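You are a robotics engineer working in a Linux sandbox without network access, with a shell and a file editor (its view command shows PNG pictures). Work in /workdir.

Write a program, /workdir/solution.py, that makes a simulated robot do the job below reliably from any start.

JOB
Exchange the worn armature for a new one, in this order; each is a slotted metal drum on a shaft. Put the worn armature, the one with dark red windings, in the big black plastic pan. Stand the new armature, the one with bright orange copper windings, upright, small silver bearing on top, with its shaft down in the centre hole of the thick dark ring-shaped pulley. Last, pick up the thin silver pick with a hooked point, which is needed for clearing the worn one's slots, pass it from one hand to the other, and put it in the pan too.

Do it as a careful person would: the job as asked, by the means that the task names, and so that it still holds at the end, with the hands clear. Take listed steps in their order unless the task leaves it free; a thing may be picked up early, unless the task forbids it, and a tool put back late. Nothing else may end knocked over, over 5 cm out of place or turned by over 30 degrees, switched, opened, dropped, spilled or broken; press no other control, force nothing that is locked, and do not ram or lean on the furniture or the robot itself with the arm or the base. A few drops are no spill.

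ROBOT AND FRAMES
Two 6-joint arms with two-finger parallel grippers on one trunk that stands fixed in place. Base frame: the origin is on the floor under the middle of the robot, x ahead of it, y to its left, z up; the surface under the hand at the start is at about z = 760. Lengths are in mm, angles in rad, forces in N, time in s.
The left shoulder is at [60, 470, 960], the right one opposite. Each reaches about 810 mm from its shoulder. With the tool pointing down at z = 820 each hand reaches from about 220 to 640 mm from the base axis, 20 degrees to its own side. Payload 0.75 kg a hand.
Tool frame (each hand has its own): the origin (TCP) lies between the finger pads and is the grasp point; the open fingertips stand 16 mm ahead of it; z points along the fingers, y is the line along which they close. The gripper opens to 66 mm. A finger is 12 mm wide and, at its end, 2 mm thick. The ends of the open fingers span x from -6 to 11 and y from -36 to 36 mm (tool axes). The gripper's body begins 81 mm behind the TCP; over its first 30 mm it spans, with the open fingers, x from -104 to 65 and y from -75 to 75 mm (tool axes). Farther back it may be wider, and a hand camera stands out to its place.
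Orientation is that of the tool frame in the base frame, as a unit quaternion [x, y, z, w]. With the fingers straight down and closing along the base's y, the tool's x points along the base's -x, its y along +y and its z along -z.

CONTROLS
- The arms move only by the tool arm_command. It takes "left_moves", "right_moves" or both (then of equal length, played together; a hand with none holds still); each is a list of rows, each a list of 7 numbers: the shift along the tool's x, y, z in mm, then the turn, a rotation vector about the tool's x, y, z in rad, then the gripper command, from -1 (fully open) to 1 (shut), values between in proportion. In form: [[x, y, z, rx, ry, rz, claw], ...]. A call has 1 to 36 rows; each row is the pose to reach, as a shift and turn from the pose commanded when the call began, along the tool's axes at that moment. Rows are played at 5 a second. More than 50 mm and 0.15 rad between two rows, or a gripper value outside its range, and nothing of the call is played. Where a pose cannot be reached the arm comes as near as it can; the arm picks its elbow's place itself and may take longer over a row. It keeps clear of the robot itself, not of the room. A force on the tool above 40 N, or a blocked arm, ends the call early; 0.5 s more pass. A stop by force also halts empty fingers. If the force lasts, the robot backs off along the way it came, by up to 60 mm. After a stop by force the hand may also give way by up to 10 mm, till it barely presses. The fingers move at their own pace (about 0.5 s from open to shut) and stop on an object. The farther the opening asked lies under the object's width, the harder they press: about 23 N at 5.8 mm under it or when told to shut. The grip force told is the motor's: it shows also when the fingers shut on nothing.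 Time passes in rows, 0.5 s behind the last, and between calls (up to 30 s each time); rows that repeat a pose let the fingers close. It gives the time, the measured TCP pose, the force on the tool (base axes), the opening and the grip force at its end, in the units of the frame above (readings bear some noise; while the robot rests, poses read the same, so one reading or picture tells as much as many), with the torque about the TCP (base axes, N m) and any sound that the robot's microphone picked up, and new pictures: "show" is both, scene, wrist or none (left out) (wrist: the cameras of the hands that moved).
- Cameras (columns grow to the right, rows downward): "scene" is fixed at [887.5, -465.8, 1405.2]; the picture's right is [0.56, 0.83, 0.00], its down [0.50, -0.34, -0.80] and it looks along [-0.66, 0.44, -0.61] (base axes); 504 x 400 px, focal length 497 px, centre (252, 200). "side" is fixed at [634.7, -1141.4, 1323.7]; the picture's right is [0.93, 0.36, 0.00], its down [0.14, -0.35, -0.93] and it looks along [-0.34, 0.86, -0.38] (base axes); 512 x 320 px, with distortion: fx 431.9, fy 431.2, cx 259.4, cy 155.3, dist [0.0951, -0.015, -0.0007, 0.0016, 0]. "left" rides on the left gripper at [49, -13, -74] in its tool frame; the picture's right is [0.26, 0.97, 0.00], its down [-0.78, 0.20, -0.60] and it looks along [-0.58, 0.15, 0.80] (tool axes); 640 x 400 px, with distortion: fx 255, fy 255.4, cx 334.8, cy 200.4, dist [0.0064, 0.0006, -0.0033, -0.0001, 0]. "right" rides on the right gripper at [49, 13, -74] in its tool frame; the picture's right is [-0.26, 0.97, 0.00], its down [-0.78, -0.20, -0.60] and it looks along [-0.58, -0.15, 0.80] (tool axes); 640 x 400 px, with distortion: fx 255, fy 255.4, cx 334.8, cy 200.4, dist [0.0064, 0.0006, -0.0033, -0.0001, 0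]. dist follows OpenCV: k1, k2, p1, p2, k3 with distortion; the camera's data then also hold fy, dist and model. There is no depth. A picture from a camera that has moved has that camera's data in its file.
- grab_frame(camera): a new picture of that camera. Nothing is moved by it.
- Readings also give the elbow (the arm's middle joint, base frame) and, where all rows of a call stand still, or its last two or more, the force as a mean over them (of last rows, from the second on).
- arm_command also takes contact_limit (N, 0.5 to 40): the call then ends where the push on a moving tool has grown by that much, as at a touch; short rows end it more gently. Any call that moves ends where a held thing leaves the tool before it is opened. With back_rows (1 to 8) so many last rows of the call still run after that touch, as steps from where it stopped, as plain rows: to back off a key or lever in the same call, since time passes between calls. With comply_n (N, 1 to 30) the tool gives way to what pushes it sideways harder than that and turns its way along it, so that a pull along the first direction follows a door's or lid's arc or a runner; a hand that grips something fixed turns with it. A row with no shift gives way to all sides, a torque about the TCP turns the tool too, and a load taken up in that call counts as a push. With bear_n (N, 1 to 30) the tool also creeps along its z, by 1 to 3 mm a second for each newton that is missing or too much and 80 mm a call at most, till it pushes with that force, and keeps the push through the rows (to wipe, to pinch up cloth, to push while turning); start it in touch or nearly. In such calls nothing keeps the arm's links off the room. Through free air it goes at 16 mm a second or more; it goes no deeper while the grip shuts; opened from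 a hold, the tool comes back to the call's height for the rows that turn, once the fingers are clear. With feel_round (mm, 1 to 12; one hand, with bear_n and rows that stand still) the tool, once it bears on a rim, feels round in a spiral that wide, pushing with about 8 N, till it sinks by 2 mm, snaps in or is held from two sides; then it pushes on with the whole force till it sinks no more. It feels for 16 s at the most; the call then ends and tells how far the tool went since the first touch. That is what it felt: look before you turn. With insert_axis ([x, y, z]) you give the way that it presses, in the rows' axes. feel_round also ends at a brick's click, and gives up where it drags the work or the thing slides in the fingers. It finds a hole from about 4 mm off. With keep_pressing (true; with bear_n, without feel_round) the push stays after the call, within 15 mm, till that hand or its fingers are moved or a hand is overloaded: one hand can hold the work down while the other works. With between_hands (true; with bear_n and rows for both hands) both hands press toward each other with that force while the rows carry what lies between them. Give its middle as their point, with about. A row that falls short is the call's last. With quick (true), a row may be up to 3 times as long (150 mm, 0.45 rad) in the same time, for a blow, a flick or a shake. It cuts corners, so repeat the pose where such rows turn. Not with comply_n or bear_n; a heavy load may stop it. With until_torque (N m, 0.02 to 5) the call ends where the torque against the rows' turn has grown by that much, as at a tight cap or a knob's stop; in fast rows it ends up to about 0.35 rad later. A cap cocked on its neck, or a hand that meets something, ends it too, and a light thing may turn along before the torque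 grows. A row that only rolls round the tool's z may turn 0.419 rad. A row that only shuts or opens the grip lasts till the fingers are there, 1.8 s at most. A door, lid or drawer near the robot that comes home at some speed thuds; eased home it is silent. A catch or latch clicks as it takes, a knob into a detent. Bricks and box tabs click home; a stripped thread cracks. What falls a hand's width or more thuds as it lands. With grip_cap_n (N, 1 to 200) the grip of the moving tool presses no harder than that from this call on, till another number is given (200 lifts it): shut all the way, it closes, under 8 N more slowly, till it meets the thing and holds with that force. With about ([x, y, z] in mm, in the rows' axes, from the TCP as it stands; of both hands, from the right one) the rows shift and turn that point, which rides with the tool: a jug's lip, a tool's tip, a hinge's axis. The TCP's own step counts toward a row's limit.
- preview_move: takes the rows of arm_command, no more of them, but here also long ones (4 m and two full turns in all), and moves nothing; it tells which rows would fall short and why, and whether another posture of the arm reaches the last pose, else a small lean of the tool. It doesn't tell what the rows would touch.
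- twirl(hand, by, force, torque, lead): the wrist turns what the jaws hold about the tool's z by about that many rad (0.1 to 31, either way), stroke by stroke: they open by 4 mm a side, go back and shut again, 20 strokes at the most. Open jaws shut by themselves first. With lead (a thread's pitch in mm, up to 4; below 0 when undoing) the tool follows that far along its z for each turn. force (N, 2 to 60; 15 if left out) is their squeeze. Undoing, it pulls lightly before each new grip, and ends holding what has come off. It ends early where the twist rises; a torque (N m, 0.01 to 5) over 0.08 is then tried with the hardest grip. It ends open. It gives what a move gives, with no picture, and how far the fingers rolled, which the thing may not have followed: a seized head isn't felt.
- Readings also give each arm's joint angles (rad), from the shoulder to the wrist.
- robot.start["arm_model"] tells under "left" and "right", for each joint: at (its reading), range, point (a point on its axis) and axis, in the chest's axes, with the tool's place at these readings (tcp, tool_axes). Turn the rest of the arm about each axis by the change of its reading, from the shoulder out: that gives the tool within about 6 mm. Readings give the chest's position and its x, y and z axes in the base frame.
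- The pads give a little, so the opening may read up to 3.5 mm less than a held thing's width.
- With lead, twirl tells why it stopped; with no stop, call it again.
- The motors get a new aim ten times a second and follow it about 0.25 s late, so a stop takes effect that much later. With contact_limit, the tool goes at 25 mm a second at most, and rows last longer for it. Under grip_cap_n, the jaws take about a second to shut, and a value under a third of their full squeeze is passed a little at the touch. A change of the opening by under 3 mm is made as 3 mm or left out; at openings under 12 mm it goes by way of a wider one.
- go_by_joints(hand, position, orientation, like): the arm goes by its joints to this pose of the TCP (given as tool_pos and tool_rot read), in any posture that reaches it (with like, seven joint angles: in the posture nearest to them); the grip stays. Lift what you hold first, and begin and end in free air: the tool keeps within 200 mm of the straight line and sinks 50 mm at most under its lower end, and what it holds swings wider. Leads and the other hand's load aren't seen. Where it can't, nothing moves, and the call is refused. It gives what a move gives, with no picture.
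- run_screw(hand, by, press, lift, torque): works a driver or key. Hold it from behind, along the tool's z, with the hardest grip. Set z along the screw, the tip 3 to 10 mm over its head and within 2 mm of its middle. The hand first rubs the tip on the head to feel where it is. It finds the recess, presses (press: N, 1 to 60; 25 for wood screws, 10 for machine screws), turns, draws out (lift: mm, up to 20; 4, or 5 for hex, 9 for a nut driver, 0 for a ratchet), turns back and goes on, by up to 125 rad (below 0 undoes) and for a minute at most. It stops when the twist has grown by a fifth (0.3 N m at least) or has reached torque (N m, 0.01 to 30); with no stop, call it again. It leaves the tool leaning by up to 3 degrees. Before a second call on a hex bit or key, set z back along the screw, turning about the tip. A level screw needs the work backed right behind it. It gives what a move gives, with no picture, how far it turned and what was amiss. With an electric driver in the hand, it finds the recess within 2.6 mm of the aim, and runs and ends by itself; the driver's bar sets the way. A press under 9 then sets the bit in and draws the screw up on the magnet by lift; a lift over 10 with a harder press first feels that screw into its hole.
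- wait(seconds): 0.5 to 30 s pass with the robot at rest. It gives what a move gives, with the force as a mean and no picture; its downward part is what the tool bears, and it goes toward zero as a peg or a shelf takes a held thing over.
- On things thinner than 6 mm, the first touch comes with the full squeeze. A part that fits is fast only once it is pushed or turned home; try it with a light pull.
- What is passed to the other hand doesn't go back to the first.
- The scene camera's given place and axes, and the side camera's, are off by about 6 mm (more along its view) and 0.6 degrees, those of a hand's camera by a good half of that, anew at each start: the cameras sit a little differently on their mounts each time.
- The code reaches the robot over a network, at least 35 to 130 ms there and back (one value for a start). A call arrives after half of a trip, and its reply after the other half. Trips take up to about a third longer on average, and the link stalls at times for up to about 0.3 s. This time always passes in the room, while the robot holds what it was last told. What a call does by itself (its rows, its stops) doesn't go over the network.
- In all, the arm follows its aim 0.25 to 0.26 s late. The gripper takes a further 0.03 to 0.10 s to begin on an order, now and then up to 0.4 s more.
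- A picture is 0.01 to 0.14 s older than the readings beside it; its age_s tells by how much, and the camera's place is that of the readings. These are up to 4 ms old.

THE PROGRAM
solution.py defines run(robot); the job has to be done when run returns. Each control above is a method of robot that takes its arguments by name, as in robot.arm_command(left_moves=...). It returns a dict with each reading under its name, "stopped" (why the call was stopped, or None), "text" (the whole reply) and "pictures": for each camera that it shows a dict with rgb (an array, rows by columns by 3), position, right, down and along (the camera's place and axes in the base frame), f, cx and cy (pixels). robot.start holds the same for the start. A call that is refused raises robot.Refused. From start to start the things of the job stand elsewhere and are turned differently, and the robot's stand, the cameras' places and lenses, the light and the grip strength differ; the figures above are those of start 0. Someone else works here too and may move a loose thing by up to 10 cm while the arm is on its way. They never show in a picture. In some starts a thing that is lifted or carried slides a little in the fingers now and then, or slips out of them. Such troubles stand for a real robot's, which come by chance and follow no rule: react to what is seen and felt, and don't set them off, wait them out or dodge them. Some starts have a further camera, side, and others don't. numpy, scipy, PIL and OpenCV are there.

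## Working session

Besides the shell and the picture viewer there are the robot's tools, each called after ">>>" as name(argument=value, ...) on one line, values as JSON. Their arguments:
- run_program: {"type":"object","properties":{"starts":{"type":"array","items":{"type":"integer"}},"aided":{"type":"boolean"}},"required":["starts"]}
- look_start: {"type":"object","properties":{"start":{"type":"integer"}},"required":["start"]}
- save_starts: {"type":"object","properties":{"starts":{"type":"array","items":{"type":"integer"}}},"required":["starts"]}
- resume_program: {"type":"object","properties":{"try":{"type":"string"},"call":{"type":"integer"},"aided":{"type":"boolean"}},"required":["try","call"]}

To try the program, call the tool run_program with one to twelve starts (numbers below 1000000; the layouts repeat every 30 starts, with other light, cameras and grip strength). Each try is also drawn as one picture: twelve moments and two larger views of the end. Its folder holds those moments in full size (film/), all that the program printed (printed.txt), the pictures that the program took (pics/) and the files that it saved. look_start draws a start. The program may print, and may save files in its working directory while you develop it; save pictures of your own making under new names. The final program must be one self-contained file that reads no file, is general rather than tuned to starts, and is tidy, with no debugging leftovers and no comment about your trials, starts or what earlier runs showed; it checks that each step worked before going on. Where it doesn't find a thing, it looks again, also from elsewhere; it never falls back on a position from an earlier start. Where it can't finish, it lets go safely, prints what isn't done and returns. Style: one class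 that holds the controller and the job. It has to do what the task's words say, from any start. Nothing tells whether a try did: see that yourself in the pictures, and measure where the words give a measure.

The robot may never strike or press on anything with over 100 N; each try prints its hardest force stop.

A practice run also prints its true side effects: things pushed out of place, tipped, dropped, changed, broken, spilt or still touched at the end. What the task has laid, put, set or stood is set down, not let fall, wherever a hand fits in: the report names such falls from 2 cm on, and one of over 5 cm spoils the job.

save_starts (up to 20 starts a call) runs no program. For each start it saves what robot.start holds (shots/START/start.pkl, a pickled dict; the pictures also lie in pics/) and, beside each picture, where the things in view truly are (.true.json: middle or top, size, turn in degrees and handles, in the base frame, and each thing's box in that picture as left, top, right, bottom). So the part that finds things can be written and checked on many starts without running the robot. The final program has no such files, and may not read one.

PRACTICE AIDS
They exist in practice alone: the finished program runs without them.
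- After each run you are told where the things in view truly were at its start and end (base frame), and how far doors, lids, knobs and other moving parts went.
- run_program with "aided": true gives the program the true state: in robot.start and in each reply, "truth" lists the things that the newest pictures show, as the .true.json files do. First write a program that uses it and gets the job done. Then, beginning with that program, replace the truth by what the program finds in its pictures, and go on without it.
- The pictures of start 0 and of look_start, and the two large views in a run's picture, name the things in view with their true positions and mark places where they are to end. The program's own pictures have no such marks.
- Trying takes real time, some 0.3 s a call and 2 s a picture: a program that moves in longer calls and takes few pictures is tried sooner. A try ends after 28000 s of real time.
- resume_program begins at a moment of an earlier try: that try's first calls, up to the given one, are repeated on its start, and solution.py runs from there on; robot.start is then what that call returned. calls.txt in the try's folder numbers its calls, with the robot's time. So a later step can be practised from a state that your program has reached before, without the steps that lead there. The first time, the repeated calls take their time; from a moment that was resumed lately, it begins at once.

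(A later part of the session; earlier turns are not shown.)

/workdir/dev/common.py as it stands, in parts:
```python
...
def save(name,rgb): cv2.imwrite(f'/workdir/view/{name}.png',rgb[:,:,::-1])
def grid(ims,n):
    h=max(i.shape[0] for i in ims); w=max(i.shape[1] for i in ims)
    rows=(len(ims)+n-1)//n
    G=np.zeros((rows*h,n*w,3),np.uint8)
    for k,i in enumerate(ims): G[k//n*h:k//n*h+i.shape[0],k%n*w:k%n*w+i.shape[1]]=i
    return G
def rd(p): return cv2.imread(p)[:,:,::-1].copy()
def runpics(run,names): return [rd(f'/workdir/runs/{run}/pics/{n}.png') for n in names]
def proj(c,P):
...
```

>>> run_program(starts=[112,113,114,115,116,117,118,119,120,121,122,123])

```text
start 112: the program ran to its end; ended at 267 s after 136 calls; force stops 0; side effects: none; picture: runs/025_start112/film.png
truly, at the start (base frame, mm): armature middle [423.0, -95.0, 815.0], turned -83.0 degrees; drain pan middle [433.0, -303.0, 789.0], turned -66.0 degrees; new armature middle [348.0, 270.0, 815.0], turned -144.0 degrees; pulley bore top [470.0, 50.0, 763.0], turned -90.0 degrees; hook pick middle [367.0, 39.0, 764.0], turned -73.0 degrees; armature bearing middle [423.0, -95.0, 859.0], turned to -0.0 degrees (shut 0.0, open 360.0); scorched slot wedge middle [399.0, -70.0, 829.0], turned -83.0 degrees; scorched slot wedge middle [429.0, -61.0, 829.0], turned -83.0 degrees; new armature bearing middle [348.0, 270.0, 859.0], turned to 0.0 degrees (shut 0.0, open 360.0); pulley middle [470.0, 50.0, 778.0], turned -90.0 degrees; pulley bearing middle [470.0, 50.0, 781.0], turned to -0.0 degrees (shut 0.0, open 360.0); compressor shaft middle [626.0, 204.0, 878.0], turned to -0.0 degrees (shut 0.0, open 360.0); socket wrench middle [584.0, 100.0, 768.0],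 turned 4.0 degrees
truly, at the end (base frame, mm): armature middle [414.0, -289.0, 801.0], turned -41.0 degrees; drain pan middle [433.0, -303.0, 789.0], turned -66.0 degrees; new armature middle [472.0, 49.0, 818.0], turned 108.0 degrees; hook pick middle [463.0, -332.0, 768.0], turned -89.0 degrees; slot wedge middle [398.0, -306.0, 827.0], turned -41.0 degrees; slot wedge middle [390.0, -300.0, 823.0], turned -41.0 degrees; scorched slot wedge middle [385.0, -268.0, 809.0], turned -41.0 degrees; armature bearing middle [425.0, -255.0, 828.0], turned to 0.1 degrees (shut 0.0, open 360.0); slot wedge middle [391.0, -270.0, 784.0], turned -41.0 degrees; scorched slot wedge middle [404.0, -257.0, 787.0], turned -41.0 degrees; compressor shaft middle [626.0, 204.0, 878.0], turned to -0.0 degrees (shut 0.0, open 360.0); compressor middle [630.0, 211.0, 820.0], turned -90.0 degrees; new armature bearing middle [472.0, 49.0, 862.0], turned to 0.0 degrees (shut 0.0, open 360.0)
truly, parts that move: armature bearing turns from 0 (shut) to 360 (open) degrees: -0 at the start, -0 to 0.1 on the way, 0.1 at the end; new armature bearing turns from 0 (shut) to 360 (open) degrees: 0 at the start, 0 to 0 on the way, 0 at the end; pulley bearing turns from 0 (shut) to 360 (open) degrees: -0 at the start, -0 to -0 on the way, -0 at the end; compressor shaft turns from 0 (shut) to 360 (open) degrees: -0 at the start, -0 to -0 on the way, -0 at the end; long nose pliers handle turns from 0 (shut) to 32 (open) degrees: 0 at the start, 0 to 0 on the way, 0 at the end; puller tip slides from -50 (shut) to 20 (open) mm: -0 at the start, -0 to -0 on the way, -0 at the end
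Done.

start 113: the program ran to its end; ended at 248 s after 140 calls; force stops 0; side effects: none; picture: runs/025_start113/film.png
truly, at the start (base frame, mm): armature middle [483.0, -107.0, 815.0], turned -8.0 degrees; drain pan middle [445.0, -319.0, 789.0], turned -74.0 degrees; new armature middle [359.0, 193.0, 815.0], turned -82.0 degrees; pulley bore top [470.0, 50.0, 763.0], turned -90.0 degrees; hook pick middle [295.0, -71.0, 764.0], turned -101.0 degrees; new armature bearing middle [359.0, 193.0, 859.0], turned to 0.0 degrees (shut 0.0, open 360.0); armature bearing middle [483.0, -107.0, 859.0], turned to -0.0 degrees (shut 0.0, open 360.0); pulley middle [470.0, 50.0, 778.0], turned -90.0 degrees; pulley bearing middle [470.0, 50.0, 781.0], turned to -0.0 degrees (shut 0.0, open 360.0); compressor shaft middle [626.0, 204.0, 878.0], turned to -0.0 degrees (shut 0.0, open 360.0); socket wrench middle [584.0, 100.0, 768.0], turned 4.0 degrees; compressor middle [630.0, 211.0, 820.0], turned -90.0 degrees; cold chisel middle [679.0, 133.0, 770.0], turned 1.0 degrees; screwdriver middle [720.0, -201.0, 778.0], turned 17.0 degrees; extension bar middle [664.0, -56.0, 770.0], turned -164.0 degrees; 8 mm spanner middle [711.0, 74.0, 767.0], turned 147.0 degrees
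truly, at the end (base frame, mm): armature middle [439.0, -293.0, 801.0], turned 17.0 degrees; drain pan middle [445.0, -319.0, 789.0], turned -74.0 degrees; new armature middle [469.0, 51.0, 818.0], turned -115.0 degrees; hook pick middle [447.0, -358.0, 772.0], turned -164.0 degrees; slot wedge middle [407.0, -282.0, 796.0], turned 17.0 degrees; slot wedge middle [412.0, -277.0, 788.0], turned 17.0 degrees; armature bearing middle [448.0, -258.0, 827.0], turned to -2.2 degrees (shut 0.0, open 360.0); compressor shaft middle [626.0, 204.0, 878.0], turned to -0.0 degrees (shut 0.0, open 360.0); compressor middle [630.0, 211.0, 820.0], turned -90.0 degrees; new armature bearing middle [469.0, 51.0, 862.0], turned to 0.0 degrees (shut 0.0, open 360.0)
truly, parts that move: new armature bearing turns from 0 (shut) to 360 (open) degrees: 0 at the start, 0 to 0 on the way, 0 at the end; armature bearing turns from 0 (shut) to 360 (open) degrees: -0 at the start, -2.2 to -0 on the way, -2.2 at the end; pulley bearing turns from 0 (shut) to 360 (open) degrees: -0 at the start, -0 to -0 on the way, 0 at the end; compressor shaft turns from 0 (shut) to 360 (open) degrees: -0 at the start, -0 to -0 on the way, -0 at the end; long nose pliers handle turns from 0 (shut) to 32 (open) degrees: 0 at the start, 0 to 0 on the way, 0 at the end; puller tip slides from -50 (shut) to 20 (open) mm: -0 at the start, -0 to -0 on the way, -0 at the end
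Done.

start 114: the program ran to its end; ended at 238 s after 137 calls; force stops 0; side effects: none; picture: runs/025_start114/film.png
truly, at the start (base frame, mm): armature middle [403.0, -87.0, 815.0], turned 90.0 degrees; drain pan middle [349.0, -284.0, 789.0], turned 10.0 degrees; new armature middle [420.0, 209.0, 815.0], turned -96.0 degrees; pulley bore top [420.0, 50.0, 763.0], turned -90.0 degrees; hook pick middle [289.0, -73.0, 764.0], turned -167.0 degrees; armature bearing middle [403.0, -87.0, 859.0], turned to -0.0 degrees (shut 0.0, open 360.0); new armature bearing middle [420.0, 209.0, 859.0], turned to 0.0 degrees (shut 0.0, open 360.0); scorched slot wedge middle [392.0, -120.0, 829.0], turned 90.0 degrees; scorched slot wedge middle [423.0, -115.0, 829.0], turned 90.0 degrees; slot wedge middle [383.0, -115.0, 814.0], turned 90.0 degrees; slot wedge middle [375.0, -107.0, 814.0], turned 90.0 degrees; slot wedge middle [370.0, -98.0, 814.0], turned 90.0 degrees; slot wedge middle [370.0, -77.0, 814.0], turned 90.0 degrees; slot wedge middle [375.0, -67.0, 814.0], turned 90.0 degrees; slot wedge middle [383.0, -59.0, 814.0], turned 90.0 degrees; slot wedge middle [392.0, -54.0, 814.0], turned 90.0 degrees
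truly, at the end (base frame, mm): armature middle [389.0, -280.0, 801.0], turned 109.0 degrees; drain pan middle [349.0, -284.0, 789.0], turned 10.0 degrees; new armature middle [420.0, 51.0, 818.0], turned -109.0 degrees; pulley bore top [420.0, 50.0, 763.0], turned -90.0 degrees; hook pick middle [304.0, -290.0, 772.0], turned 105.0 degrees; slot wedge middle [381.0, -301.0, 827.0], turned 109.0 degrees; slot wedge middle [373.0, -294.0, 828.0], turned 109.0 degrees; scorched slot wedge middle [398.0, -298.0, 833.0], turned 109.0 degrees; slot wedge middle [366.0, -285.0, 826.0], turned 109.0 degrees; slot wedge middle [360.0, -268.0, 815.0], turned 109.0 degrees; slot wedge middle [361.0, -261.0, 807.0], turned 109.0 degrees; armature bearing middle [414.0, -255.0, 828.0], turned to 0.0 degrees (shut 0.0, open 360.0); slot wedge middle [365.0, -255.0, 799.0], turned 109.0 degrees; slot wedge middle [371.0, -253.0, 790.0], turned 109.0 degrees; compressor shaft middle [576.0, 204.0, 878.0], turned to -0.0 degrees (shut 0.0, open 360.0); compressor middle [580.0, 211.0, 820.0], turned -90.0 degrees
truly, parts that move: armature bearing turns from 0 (shut) to 360 (open) degrees: -0 at the start, -0 to -0 on the way, 0 at the end; new armature bearing turns from 0 (shut) to 360 (open) degrees: 0 at the start, 0 to 0 on the way, 0 at the end; pulley bearing turns from 0 (shut) to 360 (open) degrees: -0 at the start, -0 to -0 on the way, -0 at the end; compressor shaft turns from 0 (shut) to 360 (open) degrees: -0 at the start, -0 to -0 on the way, -0 at the end; long nose pliers handle turns from 0 (shut) to 32 (open) degrees: 0 at the start, 0 to 0 on the way, 0 at the end
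Done.

start 115: the program ran to its end; ended at 297 s after 166 calls; force stops 0; side effects: none; picture: runs/025_start115/film.png
truly, at the start (base frame, mm): armature middle [436.0, -72.0, 815.0], turned -73.0 degrees; drain pan middle [337.0, -262.0, 789.0], turned 102.0 degrees; new armature middle [362.0, 274.0, 815.0], turned 146.0 degrees; pulley bore top [470.0, 50.0, 763.0], turned -90.0 degrees; hook pick middle [292.0, 49.0, 764.0], turned 0.0 degrees; armature bearing middle [436.0, -72.0, 859.0], turned to -0.0 degrees (shut 0.0, open 360.0); new armature bearing middle [362.0, 274.0, 859.0], turned to -0.0 degrees (shut 0.0, open 360.0); pulley middle [470.0, 50.0, 778.0], turned -90.0 degrees; pulley bearing middle [470.0, 50.0, 781.0], turned to -0.0 degrees (shut 0.0, open 360.0); extension bar middle [664.0, -56.0, 770.0], turned -164.0 degrees; socket wrench middle [584.0, 100.0, 768.0], turned 4.0 degrees; compressor shaft middle [626.0, 204.0, 878.0], turned to -0.0 degrees (shut 0.0, open 360.0); screwdriver middle [720.0, -201.0, 778.0], turned 17.0 degrees; deep socket middle [692.0, -95.0, 773.0], turned -129.0 degrees
truly, at the end (base frame, mm): armature middle [333.0, -232.0, 801.0], turned -41.0 degrees; drain pan middle [337.0, -261.0, 789.0], turned 102.0 degrees; new armature middle [471.0, 51.0, 818.0], turned -173.0 degrees; hook pick middle [342.0, -317.0, 768.0], turned 14.0 degrees; slot wedge middle [337.0, -255.0, 827.0], turned -41.0 degrees; slot wedge middle [326.0, -253.0, 828.0], turned -41.0 degrees; slot wedge middle [347.0, -255.0, 823.0], turned -41.0 degrees; slot wedge middle [317.0, -249.0, 827.0], turned -41.0 degrees; slot wedge middle [308.0, -243.0, 823.0], turned -41.0 degrees; armature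 bearing middle [344.0, -198.0, 828.0], turned to 0.5 degrees (shut 0.0, open 360.0); compressor shaft middle [626.0, 204.0, 878.0], turned to -0.0 degrees (shut 0.0, open 360.0); compressor middle [630.0, 211.0, 820.0], turned -90.0 degrees; new armature bearing middle [471.0, 51.0, 862.0], turned to 0.1 degrees (shut 0.0, open 360.0)
truly, parts that move: armature bearing turns from 0 (shut) to 360 (open) degrees: -0 at the start, -0 to 0.5 on the way, 0.5 at the end; new armature bearing turns from 0 (shut) to 360 (open) degrees: -0 at the start, -0 to 0.1 on the way, 0.1 at the end; pulley bearing turns from 0 (shut) to 360 (open) degrees: -0 at the start, -0 to -0 on the way, 0 at the end; compressor shaft turns from 0 (shut) to 360 (open) degrees: -0 at the start, -0 to -0 on the way, -0 at the end; long nose pliers handle turns from 0 (shut) to 32 (open) degrees: 0 at the start, 0 to 0 on the way, 0 at the end
Done.

start 116: the program ran to its end; ended at 238 s after 130 calls; force stops 0; side effects: none; picture: runs/025_start116/film.png
truly, at the start (base frame, mm): armature middle [482.0, -172.0, 815.0], turned 161.0 degrees; drain pan middle [385.0, -441.0, 789.0], turned -111.0 degrees; new armature middle [373.0, 55.0, 815.0], turned -4.0 degrees; pulley bore top [470.0, -50.0, 763.0], turned -90.0 degrees; hook pick middle [362.0, -105.0, 764.0], turned -75.0 degrees; new armature bearing middle [373.0, 55.0, 859.0], turned to -0.0 degrees (shut 0.0, open 360.0); armature bearing middle [482.0, -172.0, 859.0], turned to -0.0 degrees (shut 0.0, open 360.0); pulley middle [470.0, -50.0, 778.0], turned -90.0 degrees; pulley bearing middle [470.0, -50.0, 781.0], turned to -0.0 degrees (shut 0.0, open 360.0); socket wrench middle [584.0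, 0.0, 768.0], turned 4.0 degrees; compressor shaft middle [626.0, 104.0, 878.0], turned to -0.0 degrees (shut 0.0, open 360.0); compressor middle [630.0, 111.0, 820.0], turned -90.0 degrees; screwdriver middle [720.0, -301.0, 778.0], turned 17.0 degrees; extension bar middle [664.0, -156.0, 770.0], turned -164.0 degrees; deep socket middle [692.0, -194.0, 773.0], turned -129.0 degrees
truly, at the end (base frame, mm): armature middle [390.0, -411.0, 801.0], turned 156.0 degrees; drain pan middle [386.0, -441.0, 789.0], turned -111.0 degrees; new armature middle [468.0, -48.0, 818.0], turned 24.0 degrees; hook pick middle [364.0, -478.0, 772.0], turned 150.0 degrees; slot wedge middle [372.0, -423.0, 828.0], turned 156.0 degrees; slot wedge middle [380.0, -430.0, 828.0], turned 156.0 degrees; slot wedge middle [365.0, -415.0, 825.0], turned 156.0 degrees; slot wedge middle [361.0, -406.0, 820.0], turned 156.0 degrees; armature bearing middle [413.0, -384.0, 827.0], turned to 16.6 degrees (shut 0.0, open 360.0); slot wedge middle [365.0, -386.0, 796.0], turned 156.0 degrees; scorched slot wedge middle [425.0, -422.0, 805.0], turned 156.0 degrees; slot wedge middle [372.0, -384.0, 788.0], turned 156.0 degrees; scorched slot wedge middle [421.0, -399.0, 784.0], turned 156.0 degrees; screwdriver middle [720.0, -301.0, 778.0], turned 17.0 degrees
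truly, parts that move: new armature bearing turns from 0 (shut) to 360 (open) degrees: -0 at the start, -0 to -0 on the way, 0 at the end; armature bearing turns from 0 (shut) to 360 (open) degrees: -0 at the start, -0 to 16.6 on the way, 16.6 at the end; pulley bearing turns from 0 (shut) to 360 (open) degrees: -0 at the start, -0 to -0 on the way, 0 at the end; compressor shaft turns from 0 (shut) to 360 (open) degrees: -0 at the start, -0 to -0 on the way, -0 at the end; long nose pliers handle turns from 0 (shut) to 32 (open) degrees: 0 at the start, 0 to 0 on the way, 0 at the end
Done.

start 117: the program ran to its end; ended at 234 s after 132 calls; force stops 0; side effects: none; picture: runs/025_start117/film.png
truly, at the start (base frame, mm): armature middle [462.0, -15.0, 815.0], turned -66.0 degrees; drain pan middle [356.0, -277.0, 789.0], turned 30.0 degrees; new armature middle [343.0, 302.0, 815.0], turned -128.0 degrees; pulley bore top [420.0, 100.0, 763.0], turned -90.0 degrees; hook pick middle [267.0, -29.0, 764.0], turned 112.0 degrees; armature bearing middle [462.0, -15.0, 859.0], turned to -0.0 degrees (shut 0.0, open 360.0); new armature bearing middle [343.0, 302.0, 859.0], turned to -0.0 degrees (shut 0.0, open 360.0); pulley middle [420.0, 100.0, 778.0], turned -90.0 degrees; pulley bearing middle [420.0, 100.0, 781.0], turned to -0.0 degrees (shut 0.0, open 360.0); compressor shaft middle [576.0, 254.0, 878.0], turned to -0.0 degrees (shut 0.0, open 360.0); socket wrench middle [534.0, 150.0, 768.0], turned 4.0 degrees; compressor middle [580.0, 261.0, 820.0], turned -90.0 degrees; screwdriver middle [670.0, -151.0, 778.0], turned 17.0 degrees; extension bar middle [614.0, -6.0, 770.0], turned -164.0 degrees; deep socket middle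 [642.0, -44.0, 773.0], turned -129.0 degrees; cold chisel middle [629.0, 184.0, 770.0], turned 1.0 degrees
truly, at the end (base frame, mm): armature middle [373.0, -265.0, 801.0], turned -70.0 degrees; drain pan middle [360.0, -275.0, 789.0], turned 30.0 degrees; new armature middle [419.0, 102.0, 818.0], turned -146.0 degrees; hook pick middle [300.0, -295.0, 772.0], turned 118.0 degrees; slot wedge middle [365.0, -287.0, 827.0], turned -70.0 degrees; slot wedge middle [374.0, -292.0, 823.0], turned -70.0 degrees; slot wedge middle [357.0, -280.0, 828.0], turned -70.0 degrees; slot wedge middle [350.0, -271.0, 826.0], turned -70.0 degrees; armature bearing middle [398.0, -241.0, 828.0], turned to -0.0 degrees (shut 0.0, open 360.0); scorched slot wedge middle [357.0, -233.0, 809.0], turned -70.0 degrees; scorched slot wedge middle [380.0, -232.0, 787.0], turned -70.0 degrees; compressor shaft middle [576.0, 254.0, 878.0], turned to -0.0 degrees (shut 0.0, open 360.0); compressor middle [580.0, 261.0, 820.0], turned -90.0 degrees; new armature bearing middle [419.0, 102.0, 862.0], turned to 0.0 degrees (shut 0.0, open 360.0); pulley middle [420.0, 100.0, 778.0], turned -90.0 degrees; pulley bearing middle [420.0, 100.0, 781.0], turned to -0.0 degrees (shut 0.0, open 360.0)
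truly, parts that move: armature bearing turns from 0 (shut) to 360 (open) degrees: -0 at the start, -0 to -0 on the way, -0 at the end; new armature bearing turns from 0 (shut) to 360 (open) degrees: -0 at the start, -0 to -0 on the way, 0 at the end; pulley bearing turns from 0 (shut) to 360 (open) degrees: -0 at the start, -0 to -0 on the way, -0 at the end; compressor shaft turns from 0 (shut) to 360 (open) degrees: -0 at the start, -0 to -0 on the way, -0 at the end; long nose pliers handle turns from 0 (shut) to 32 (open) degrees: 0 at the start, 0 to 0 on the way, 0 at the end
Done.

start 118: the program ran to its end; ended at 263 s after 132 calls; force stops 0; side effects: none; picture: runs/025_start118/film.png
truly, at the start (base frame, mm): armature middle [433.0, -61.0, 815.0], turned -83.0 degrees; drain pan middle [369.0, -245.0, 789.0], turned 73.0 degrees; new armature middle [385.0, 322.0, 815.0], turned -53.0 degrees; pulley bore top [470.0, 50.0, 763.0], turned -90.0 degrees; hook pick middle [323.0, 189.0, 764.0], turned 156.0 degrees; new armature bearing middle [385.0, 322.0, 859.0], turned to -0.0 degrees (shut 0.0, open 360.0); armature bearing middle [433.0, -61.0, 859.0], turned to -0.0 degrees (shut 0.0, open 360.0); scorched slot wedge middle [409.0, -36.0, 829.0], turned -83.0 degrees; slot wedge middle [403.0, -45.0, 814.0], turned -83.0 degrees; scorched slot wedge middle [439.0, -27.0, 829.0], turned -83.0 degrees; slot wedge middle [418.0, -30.0, 814.0], turned -83.0 degrees; slot wedge middle [429.0, -27.0, 814.0], turned -83.0 degrees; compressor shaft middle [626.0, 204.0, 878.0], turned to -0.0 degrees (shut 0.0, open 360.0); pulley middle [470.0, 50.0, 778.0], turned -90.0 degrees; pulley bearing middle [470.0, 50.0,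 781.0], turned to -0.0 degrees (shut 0.0, open 360.0); compressor middle [630.0, 211.0, 820.0], turned -90.0 degrees
truly, at the end (base frame, mm): armature middle [373.0, -224.0, 801.0], turned -71.0 degrees; drain pan middle [369.0, -245.0, 789.0], turned 73.0 degrees; new armature middle [468.0, 50.0, 818.0], turned -11.0 degrees; pulley bore top [470.0, 50.0, 763.0], turned -90.0 degrees; hook pick middle [347.0, -297.0, 772.0], turned 151.0 degrees; slot wedge middle [365.0, -245.0, 827.0], turned -71.0 degrees; slot wedge middle [374.0, -250.0, 823.0], turned -71.0 degrees; slot wedge middle [357.0, -238.0, 828.0], turned -71.0 degrees; slot wedge middle [382.0, -253.0, 818.0], turned -71.0 degrees; slot wedge middle [350.0, -229.0, 826.0], turned -71.0 degrees; armature bearing middle [399.0, -199.0, 828.0], turned to -0.0 degrees (shut 0.0, open 360.0); scorched slot wedge middle [358.0, -191.0, 808.0], turned -71.0 degrees; slot wedge middle [355.0, -196.0, 791.0], turned -71.0 degrees; scorched slot wedge middle [380.0, -190.0, 786.0], turned -71.0 degrees; compressor shaft middle [626.0, 204.0, 878.0], turned to -0.0 degrees (shut 0.0, open 360.0); compressor middle [630.0, 211.0, 820.0], turned -90.0 degrees
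truly, parts that move: new armature bearing turns from 0 (shut) to 360 (open) degrees: -0 at the start, -0 to 0.1 on the way, 0.1 at the end; armature bearing turns from 0 (shut) to 360 (open) degrees: -0 at the start, -0 to -0 on the way, -0 at the end; compressor shaft turns from 0 (shut) to 360 (open) degrees: -0 at the start, -0 to -0 on the way, -0 at the end; pulley bearing turns from 0 (shut) to 360 (open) degrees: -0 at the start, -0 to -0 on the way, 0 at the end; long nose pliers handle turns from 0 (shut) to 32 (open) degrees: 0 at the start, 0 to 0 on the way, 0 at the end
Done.

start 119: the program ran to its end; ended at 223 s after 120 calls; force stops 0; side effects: none; picture: runs/025_start119/film.png
truly, at the start (base frame, mm): armature middle [445.0, -27.0, 815.0], turned 172.0 degrees; drain pan middle [329.0, -294.0, 789.0], turned -55.0 degrees; new armature middle [358.0, 375.0, 815.0], turned 5.0 degrees; pulley bore top [420.0, 100.0, 763.0], turned -90.0 degrees; hook pick middle [315.0, 102.0, 764.0], turned -100.0 degrees; new armature bearing middle [358.0, 375.0, 859.0], turned to -0.0 degrees (shut 0.0, open 360.0); armature bearing middle [445.0, -27.0, 859.0], turned to -0.0 degrees (shut 0.0, open 360.0); compressor shaft middle [576.0, 254.0, 878.0], turned to -0.0 degrees (shut 0.0, open 360.0); slot wedge middle [420.0, -3.0, 814.0], turned 172.0 degrees; pulley middle [420.0, 100.0, 778.0], turned -90.0 degrees; pulley bearing middle [420.0, 100.0, 781.0], turned to -0.0 degrees (shut 0.0, open 360.0); slot wedge middle [429.0, 3.0, 814.0], turned 172.0 degrees; slot wedge middle [439.0, 7.0, 814.0], turned 172.0 degrees; scorched slot wedge middle [476.0, -42.0, 829.0], turned 172.0 degrees; scorched slot wedge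 middle [475.0, -11.0, 829.0], turned 172.0 degrees; socket wrench middle [534.0, 150.0, 768.0], turned 4.0 degrees
truly, at the end (base frame, mm): armature middle [306.0, -277.0, 801.0], turned -158.0 degrees; drain pan middle [331.0, -295.0, 789.0], turned -55.0 degrees; new armature middle [420.0, 101.0, 818.0], turned -21.0 degrees; hook pick middle [354.0, -337.0, 768.0], turned 60.0 degrees; slot wedge middle [303.0, -298.0, 828.0], turned -158.0 degrees; slot wedge middle [314.0, -297.0, 828.0], turned -158.0 degrees; slot wedge middle [292.0, -297.0, 825.0], turned -158.0 degrees; slot wedge middle [324.0, -294.0, 825.0], turned -158.0 degrees; armature bearing middle [303.0, -241.0, 827.0], turned to -0.0 degrees (shut 0.0, open 360.0); scorched slot wedge middle [339.0, -259.0, 805.0], turned -158.0 degrees; compressor shaft middle [576.0, 254.0, 878.0], turned to -0.0 degrees (shut 0.0, open 360.0); compressor middle [580.0, 261.0, 820.0], turned -90.0 degrees; new armature bearing middle [420.0, 101.0, 862.0], turned to -0.1 degrees (shut 0.0, open 360.0); pulley middle [420.0, 100.0, 778.0], turned -90.0 degrees; pulley bearing middle [420.0, 100.0, 781.0], turned to -0.0 degrees (shut 0.0, open 360.0); socket wrench middle [534.0, 150.0, 768.0], turned 4.0 degrees
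truly, parts that move: new armature bearing turns from 0 (shut) to 360 (open) degrees: -0 at the start, -0.1 to -0 on the way, -0.1 at the end; armature bearing turns from 0 (shut) to 360 (open) degrees: -0 at the start, -0 to -0 on the way, -0 at the end; compressor shaft turns from 0 (shut) to 360 (open) degrees: -0 at the start, -0 to -0 on the way, -0 at the end; pulley bearing turns from 0 (shut) to 360 (open) degrees: -0 at the start, -0 to -0 on the way, -0 at the end; puller tip slides from -50 (shut) to 20 (open) mm: -0 at the start, -0 to -0 on the way, -0 at the end; long nose pliers handle turns from 0 (shut) to 32 (open) degrees: 0 at the start, 0 to 0 on the way, 0 at the end
Done.

start 120: the program ran to its end; ended at 224 s after 123 calls; force stops 0; side effects: none; picture: runs/025_start120/film.png
truly, at the start (base frame, mm): armature middle [409.0, -88.0, 815.0], turned 0.0 degrees; drain pan middle [332.0, -273.0, 789.0], turned 74.0 degrees; new armature middle [329.0, 314.0, 815.0], turned -54.0 degrees; pulley bore top [420.0, 50.0, 763.0], turned -90.0 degrees; hook pick middle [310.0, -19.0, 764.0], turned 41.0 degrees; armature bearing middle [409.0, -88.0, 859.0], turned to -0.0 degrees (shut 0.0, open 360.0); scorched slot wedge middle [381.0, -108.0, 829.0], turned 0.0 degrees; scorched slot wedge middle [376.0, -77.0, 829.0], turned 0.0 degrees; slot wedge middle [381.0, -68.0, 814.0], turned 0.0 degrees; slot wedge middle [389.0, -60.0, 814.0], turned 0.0 degrees; slot wedge middle [398.0, -55.0, 814.0], turned 0.0 degrees; slot wedge middle [409.0, -54.0, 814.0], turned 0.0 degrees; new armature bearing middle [329.0, 314.0, 859.0], turned to -0.0 degrees (shut 0.0, open 360.0); pulley middle [420.0, 50.0, 778.0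], turned -90.0 degrees; pulley bearing middle [420.0, 50.0, 781.0], turned to -0.0 degrees (shut 0.0, open 360.0); compressor shaft middle [576.0, 204.0, 878.0], turned to -0.0 degrees (shut 0.0, open 360.0)
truly, at the end (base frame, mm): armature middle [332.0, -242.0, 801.0], turned -21.0 degrees; drain pan middle [335.0, -268.0, 789.0], turned 74.0 degrees; new armature middle [422.0, 49.0, 818.0], turned -74.0 degrees; pulley bore top [420.0, 50.0, 763.0], turned -90.0 degrees; hook pick middle [313.0, -330.0, 772.0], turned 153.0 degrees; slot wedge middle [332.0, -267.0, 825.0], turned -21.0 degrees; slot wedge middle [323.0, -262.0, 828.0], turned -21.0 degrees; slot wedge middle [342.0, -269.0, 820.0], turned -21.0 degrees; slot wedge middle [315.0, -256.0, 828.0], turned -21.0 degrees; scorched slot wedge middle [315.0, -238.0, 834.0], turned -21.0 degrees; armature bearing middle [354.0, -214.0, 827.0], turned to -0.0 degrees (shut 0.0, open 360.0); slot wedge middle [313.0, -217.0, 788.0], turned -21.0 degrees; compressor shaft middle [576.0, 204.0, 878.0], turned to -0.0 degrees (shut 0.0, open 360.0); compressor middle [580.0, 211.0, 820.0], turned -90.0 degrees; new armature bearing middle [422.0, 49.0, 862.0], turned to 0.1 degrees (shut 0.0, open 360.0); screwdriver middle [670.0, -201.0, 778.0], turned 17.0 degrees
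truly, parts that move: armature bearing turns from 0 (shut) to 360 (open) degrees: -0 at the start, -0 to -0 on the way, -0 at the end; new armature bearing turns from 0 (shut) to 360 (open) degrees: -0 at the start, -0 to 0.1 on the way, 0.1 at the end; pulley bearing turns from 0 (shut) to 360 (open) degrees: -0 at the start, -0 to -0 on the way, 0 at the end; compressor shaft turns from 0 (shut) to 360 (open) degrees: -0 at the start, -0 to -0 on the way, -0 at the end; puller tip slides from -50 (shut) to 20 (open) mm: -0 at the start, -0 to -0 on the way, -0 at the end; long nose pliers handle turns from 0 (shut) to 32 (open) degrees: 0 at the start, 0 to 0 on the way, 0 at the end
Done.

start 121: the program ran to its end; ended at 219 s after 120 calls; force stops 0; side effects: none; picture: runs/025_start121/film.png
truly, at the start (base frame, mm): armature middle [423.0, -33.0, 815.0], turned 0.0 degrees; drain pan middle [287.0, -233.0, 789.0], turned -100.0 degrees; new armature middle [357.0, 238.0, 815.0], turned -99.0 degrees; pulley bore top [420.0, 100.0, 763.0], turned -90.0 degrees; hook pick middle [295.0, -32.0, 764.0], turned -128.0 degrees; new armature bearing middle [357.0, 238.0, 859.0], turned to -0.0 degrees (shut 0.0, open 360.0); armature bearing middle [423.0, -33.0, 859.0], turned to -0.0 degrees (shut 0.0, open 360.0); scorched slot wedge middle [395.0, -53.0, 829.0], turned 0.0 degrees; scorched slot wedge middle [390.0, -22.0, 829.0], turned 0.0 degrees; slot wedge middle [390.0, -43.0, 814.0], turned 0.0 degrees; slot wedge middle [395.0, -13.0, 814.0], turned 0.0 degrees; pulley middle [420.0, 100.0, 778.0], turned -90.0 degrees; pulley bearing middle [420.0, 100.0, 781.0], turned to -0.0 degrees (shut 0.0, open 360.0);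 compressor shaft middle [576.0, 254.0, 878.0], turned to -0.0 degrees (shut 0.0, open 360.0); socket wrench middle [534.0, 150.0, 768.0], turned 4.0 degrees; wire scrap middle [545.0, 34.0, 766.0], turned -82.0 degrees
truly, at the end (base frame, mm): armature middle [283.0, -201.0, 801.0], turned -22.0 degrees; drain pan middle [287.0, -234.0, 789.0], turned -100.0 degrees; new armature middle [419.0, 103.0, 818.0], turned -106.0 degrees; pulley bore top [420.0, 100.0, 763.0], turned -90.0 degrees; hook pick middle [276.0, -289.0, 768.0], turned 0.0 degrees; armature bearing middle [306.0, -173.0, 827.0], turned to -0.0 degrees (shut 0.0, open 360.0); compressor shaft middle [576.0, 254.0, 878.0], turned to -0.0 degrees (shut 0.0, open 360.0); compressor middle [580.0, 261.0, 820.0], turned -90.0 degrees; new armature bearing middle [419.0, 103.0, 862.0], turned to -0.0 degrees (shut 0.0, open 360.0); pulley middle [420.0, 100.0, 778.0], turned -90.0 degrees; pulley bearing middle [420.0, 100.0, 781.0], turned to 0.0 degrees (shut 0.0, open 360.0); socket wrench middle [534.0, 150.0, 768.0], turned 4.0 degrees
truly, parts that move: new armature bearing turns from 0 (shut) to 360 (open) degrees: -0 at the start, -0 to -0 on the way, -0 at the end; armature bearing turns from 0 (shut) to 360 (open) degrees: -0 at the start, -0 to -0 on the way, -0 at the end; pulley bearing turns from 0 (shut) to 360 (open) degrees: -0 at the start, -0 to -0 on the way, 0 at the end; compressor shaft turns from 0 (shut) to 360 (open) degrees: -0 at the start, -0 to -0 on the way, -0 at the end; long nose pliers handle turns from 0 (shut) to 32 (open) degrees: 0 at the start, 0 to 0 on the way, 0 at the end
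Done.

start 122: the program ran to its end; ended at 228 s after 122 calls; force stops 0; side effects: none; picture: runs/025_start122/film.png
truly, at the start (base frame, mm): armature middle [438.0, -172.0, 815.0], turned 28.0 degrees; drain pan middle [374.0, -364.0, 789.0], turned -12.0 degrees; new armature middle [337.0, 91.0, 815.0], turned 83.0 degrees; pulley bore top [470.0, -50.0, 763.0], turned -90.0 degrees; hook pick middle [331.0, -94.0, 764.0], turned -139.0 degrees; new armature bearing middle [337.0, 91.0, 859.0], turned to 0.0 degrees (shut 0.0, open 360.0); armature bearing middle [438.0, -172.0, 859.0], turned to -0.0 degrees (shut 0.0, open 360.0); slot wedge middle [413.0, -148.0, 814.0], turned 28.0 degrees; slot wedge middle [407.0, -157.0, 814.0], turned 28.0 degrees; scorched slot wedge middle [404.0, -178.0, 829.0], turned 28.0 degrees; pulley middle [470.0, -50.0, 778.0], turned -90.0 degrees; pulley bearing middle [470.0, -50.0, 781.0], turned to -0.0 degrees (shut 0.0, open 360.0); scorched slot wedge middle [423.0, -203.0, 829.0], turned 28.0 degrees; compressor shaft middle [626.0, 104.0, 878.0], turned to -0.0 degrees (shut 0.0, open 360.0); socket wrench middle [584.0, 0.0, 768.0], turned 4.0 degrees; compressor middle [630.0, 111.0, 820.0], turned -90.0 degrees
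truly, at the end (base frame, mm): armature middle [395.0, -373.0, 801.0], turned 14.0 degrees; drain pan middle [376.0, -364.0, 789.0], turned -12.0 degrees; new armature middle [470.0, -49.0, 818.0], turned 146.0 degrees; hook pick middle [316.0, -357.0, 772.0], turned -92.0 degrees; scorched slot wedge middle [394.0, -394.0, 832.0], turned 14.0 degrees; scorched slot wedge middle [384.0, -365.0, 836.0], turned 14.0 degrees; slot wedge middle [373.0, -357.0, 823.0], turned 14.0 degrees; slot wedge middle [375.0, -349.0, 817.0], turned 14.0 degrees; armature bearing middle [429.0, -364.0, 828.0], turned to 0.0 degrees (shut 0.0, open 360.0); slot wedge middle [380.0, -343.0, 809.0], turned 14.0 degrees; slot wedge middle [386.0, -340.0, 800.0], turned 14.0 degrees; slot wedge middle [392.0, -340.0, 792.0], turned 14.0 degrees
truly, parts that move: new armature bearing turns from 0 (shut) to 360 (open) degrees: 0 at the start, 0 to 0.1 on the way, 0.1 at the end; armature bearing turns from 0 (shut) to 360 (open) degrees: -0 at the start, -0 to -0 on the way, 0 at the end; pulley bearing turns from 0 (shut) to 360 (open) degrees: -0 at the start, -0 to -0 on the way, -0 at the end; compressor shaft turns from 0 (shut) to 360 (open) degrees: -0 at the start, -0 to -0 on the way, -0 at the end; long nose pliers handle turns from 0 (shut) to 32 (open) degrees: 0 at the start, 0 to 0 on the way, 0 at the end
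Done.

start 123: the program ran to its end; ended at 227 s after 123 calls; force stops 0; side effects: none; picture: runs/025_start123/film.png
truly, at the start (base frame, mm): armature middle [503.0, -97.0, 815.0], turned 54.0 degrees; drain pan middle [408.0, -324.0, 789.0], turned 149.0 degrees; new armature middle [366.0, 290.0, 815.0], turned -51.0 degrees; pulley bore top [470.0, 50.0, 763.0], turned -90.0 degrees; hook pick middle [318.0, 79.0, 764.0], turned -71.0 degrees; armature bearing middle [503.0, -97.0, 859.0], turned to -0.0 degrees (shut 0.0, open 360.0); scorched slot wedge middle [475.0, -117.0, 829.0], turned 54.0 degrees; scorched slot wedge middle [503.0, -132.0, 829.0], turned 54.0 degrees; new armature bearing middle [366.0, 290.0, 859.0], turned to -0.0 degrees (shut 0.0, open 360.0); slot wedge middle [470.0, -108.0, 814.0], turned 54.0 degrees; pulley middle [470.0, 50.0, 778.0], turned -90.0 degrees; pulley bearing middle [470.0, 50.0, 781.0], turned to -0.0 degrees (shut 0.0, open 360.0); compressor shaft middle [626.0, 204.0, 878.0], turned to -0.0 degrees (shut 0.0, open 360.0); socket wrench middle [584.0, 100.0, 768.0], turned 4.0 degrees; compressor middle [630.0, 211.0, 820.0], turned -90.0 degrees; screwdriver middle [720.0, -201.0, 778.0], turned 17.0 degrees
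truly, at the end (base frame, mm): armature middle [429.0, -344.0, 801.0], turned 40.0 degrees; drain pan middle [408.0, -324.0, 789.0], turned 149.0 degrees; new armature middle [469.0, 53.0, 818.0], turned -99.0 degrees; hook pick middle [354.0, -295.0, 768.0], turned 60.0 degrees; armature bearing middle [465.0, -344.0, 827.0], turned to 0.0 degrees (shut 0.0, open 360.0); slot wedge middle [425.0, -309.0, 805.0], turned 40.0 degrees; slot wedge middle [432.0, -309.0, 796.0], turned 40.0 degrees; compressor middle [630.0, 211.0, 820.0], turned -90.0 degrees; new armature bearing middle [469.0, 53.0, 862.0], turned to 2.6 degrees (shut 0.0, open 360.0)
truly, parts that move: armature bearing turns from 0 (shut) to 360 (open) degrees: -0 at the start, -0 to -0 on the way, 0 at the end; new armature bearing turns from 0 (shut) to 360 (open) degrees: -0 at the start, -0 to 2.7 on the way, 2.6 at the end; pulley bearing turns from 0 (shut) to 360 (open) degrees: -0 at the start, -0 to -0 on the way, 0 at the end; compressor shaft turns from 0 (shut) to 360 (open) degrees: -0 at the start, -0 to -0 on the way, -0 at the end; long nose pliers handle turns from 0 (shut) to 32 (open) degrees: 0 at the start, 0 to 0 on the way, 0 at the end; puller tip slides from -50 (shut) to 20 (open) mm: -0 at the start, -0 to -0 on the way, -0 at the end
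Done.
```

```bash
cd /workdir/dev; cp ../solution.py old1/solution_025.py; ls ../runs/025_start115 ../runs/025_start115/film; cat > ends.py <<'E'
import sys
from common import *
runs=sorted(glob.glob('/workdir/runs/'+sys.argv[1]+'*'))
ims=[]
for r in runs:
    im=rd(sorted(glob.glob(r+'/film/*'))[-1])
    im=cv2.resize(im,(420,int(420*im.shape[0]/im.shape[1])),interpolation=cv2.INTER_AREA)
    cv2.putText(im,r.split('start')[-1],(4,22),0,0.8,(255,255,0),2); ims.append(im)
save('a',grid(ims,4))
E
python ends.py 025; cat ../runs/025_start115/calls.txt | head -20; grep -l "left the tool" ../runs/025*/calls.txt
```

```text
../runs/025_start115:
calls.txt
film
film.png
pics
printed.txt
solution.py

../runs/025_start115/film:
00_0s.png
01_20s.png
02_34s.png
03_59s.png
04_78s.png
05_95s.png
06_114s.png
07_146s.png
08_180s.png
09_212s.png
10_257s.png
11_297s.png
1 0.1 s grab_frame
2 7.5 s arm_command
3 7.6 s grab_frame
4 13.2 s arm_command
5 13.3 s grab_frame
6 19.9 s arm_command
7 20.0 s grab_frame
8 24.0 s arm_command
9 24.1 s grab_frame
10 28.6 s arm_command
11 28.6 s grab_frame
12 28.7 s grab_frame
13 29.2 s grab_frame
14 34.1 s arm_command
15 34.1 s grab_frame
16 37.7 s arm_command
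17 37.7 s grab_frame
18 39.7 s arm_command
19 39.8 s grab_frame
20 41.6 s arm_command
```

View /workdir/view/a.png

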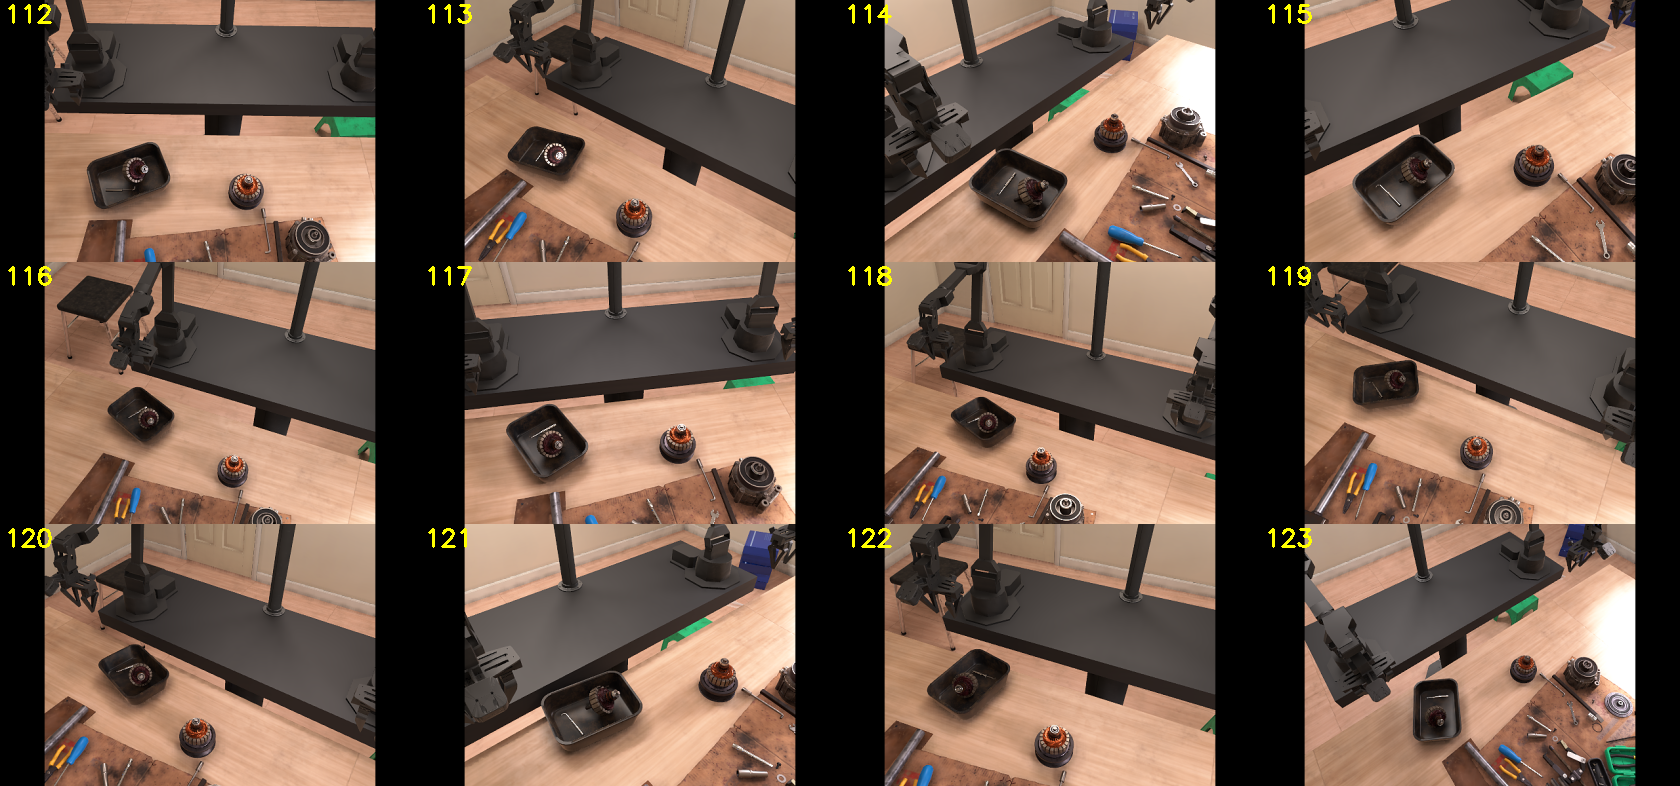

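View /workdir/runs/025_start115/film.png

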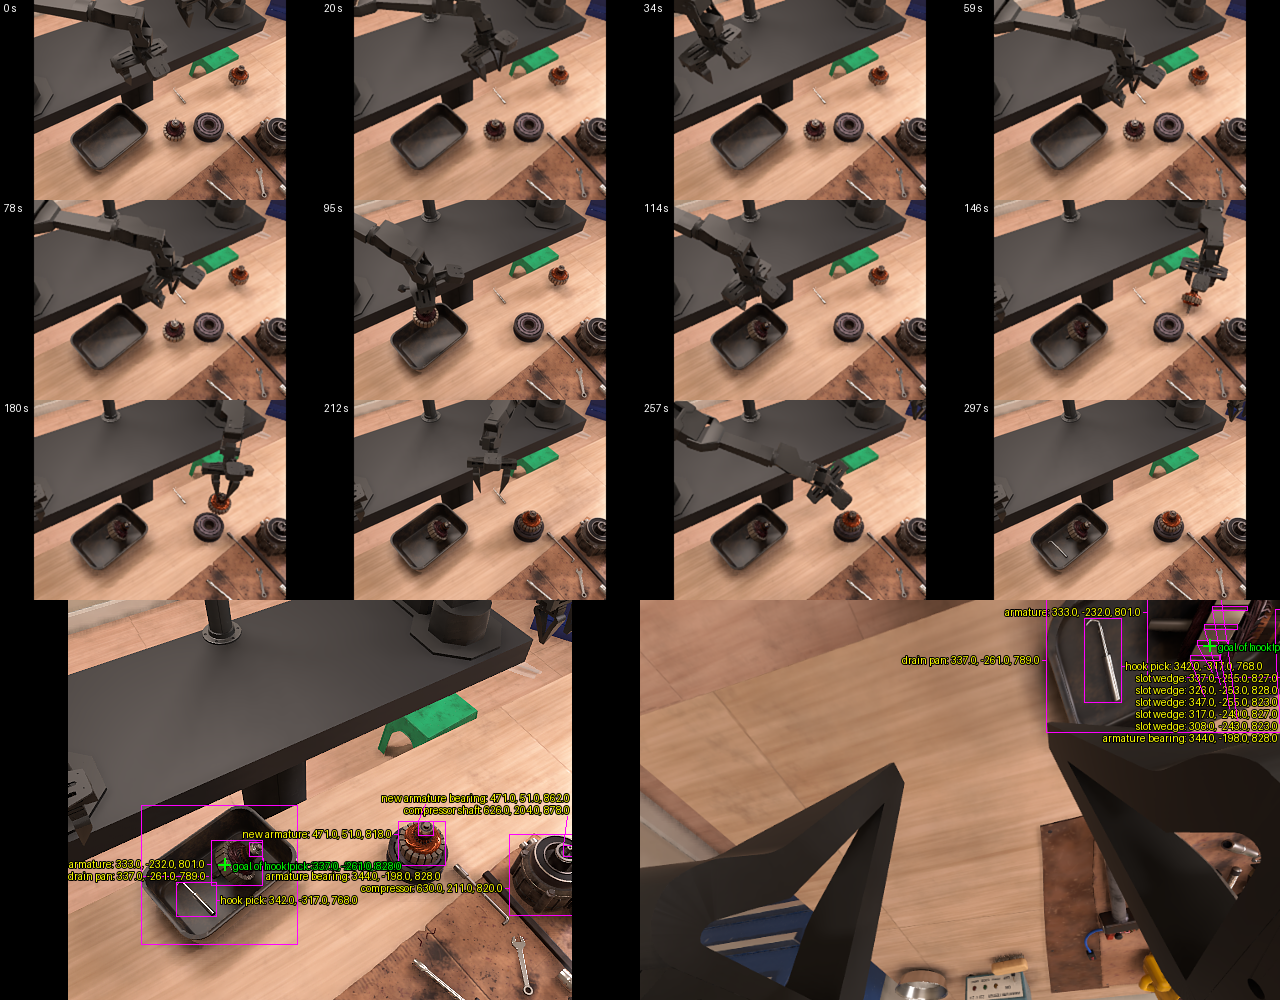

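```bash
cd /workdir/runs; for f in $(grep -l "left the tool" 01[0-9]*/trace.txt 02[0-4]*/trace.txt); do echo "== $f"; grep -n -B3 "left the tool" $f | grep -v "^--" | grep "STOP\|>>\|grip\|HELD\|squeeze" | cut -c1-125 | tail -3; done 2>/dev/null | head -90
```

```text
== 010_start13/trace.txt
96-[63 t104] >> bring_over left pulley
97-[63 t104] >> carry left
98:[64 t106]  move l [469  54 924] err [-60.  112.6   5.4] 4.9 F [ 2 -2  2] gap 0.00 STOP stopped in row 6 (left hand): the h
== 011_start19/trace.txt
97-[71 t143]  grip r [36 30 26  0  0] F [-2 -2  3] gap 26.10 23.30 
98-[72 t144]  squeeze 12 gap 26.10 11.90
99:[73 t147]  move r [524 -86 890] err [ 3.3 -3.5  7. ] 1.8 F [-3 -2 -1] gap 0.00 STOP stopped in row 9 (right hand): the hel
== 016_start23/trace.txt
38-[28 t49] >> bring_over right pan
39-[28 t49] >> carry right
40:[29 t54]  move r [ 426 -266  952] err [ 48.7 183.4  -1. ] 36.1 F [7 6 3] gap 0.00 bend 0.98 STOP stopped in row 5 (right h
== 022_start35/trace.txt
37-[27 t45] >> bring_over right pan
38-[27 t45] >> carry right
39:[28 t45] STOP arm_command stopped in row 5 (right hand): the held thing left the tool; the commanded pose is now the measu
== 022_start53/trace.txt
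87-[59 t102]  grip l [36 30 26  0  0] F [ 0 -1 -1] gap 26.40 29.60 
88:[60 t102] STOP arm_command stopped in row 5 (left hand): the held thing left the tool; the commanded pose is now the measu
== 022_start56/trace.txt
96-[64 t109] >> bring_over left pulley
97-[64 t109] >> carry left
98:[65 t109] STOP arm_command stopped in row 32 (left hand): the held thing left the tool; the commanded pose is now the meas
== 023_start65/trace.txt
197-[130 t286] HELD#35 True neck [ 3.8 -0.1 11.8] pitch -41 roll -0.2 c [370.7  59.9 845. ] tilt 37 s0.26>0.55 true [361  58 
199-[130 t286] >> rehang left
200:[131 t286] STOP arm_command stopped in row 20 (left hand): the held thing left the tool; the commanded pose is now the me
== 023_start83/trace.txt
118:[78 t125] STOP arm_command stopped in row 5 (left hand): the held thing left the tool; the commanded pose is now the meas
320-[218 t390]  grip l [9 0 0] F [ 2 -5  0] gap 5.90 32.80 
321:[219 t390] STOP arm_command stopped in row 3 (left hand): the held thing left the tool; the commanded pose is now the mea
== 023_start86/trace.txt
289:[206 t411] STOP arm_command stopped in row 2 (right hand): the held thing left the tool; the commanded pose is now the me
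== 024_start34/trace.txt
37-[30 t50]  grip r [36 30 26  0  0] F [11 13  0] gap 26.20 32.10 
38:[31 t50] STOP arm_command stopped in row 5 (right hand): the held thing left the tool; the commanded pose is now the measu
```

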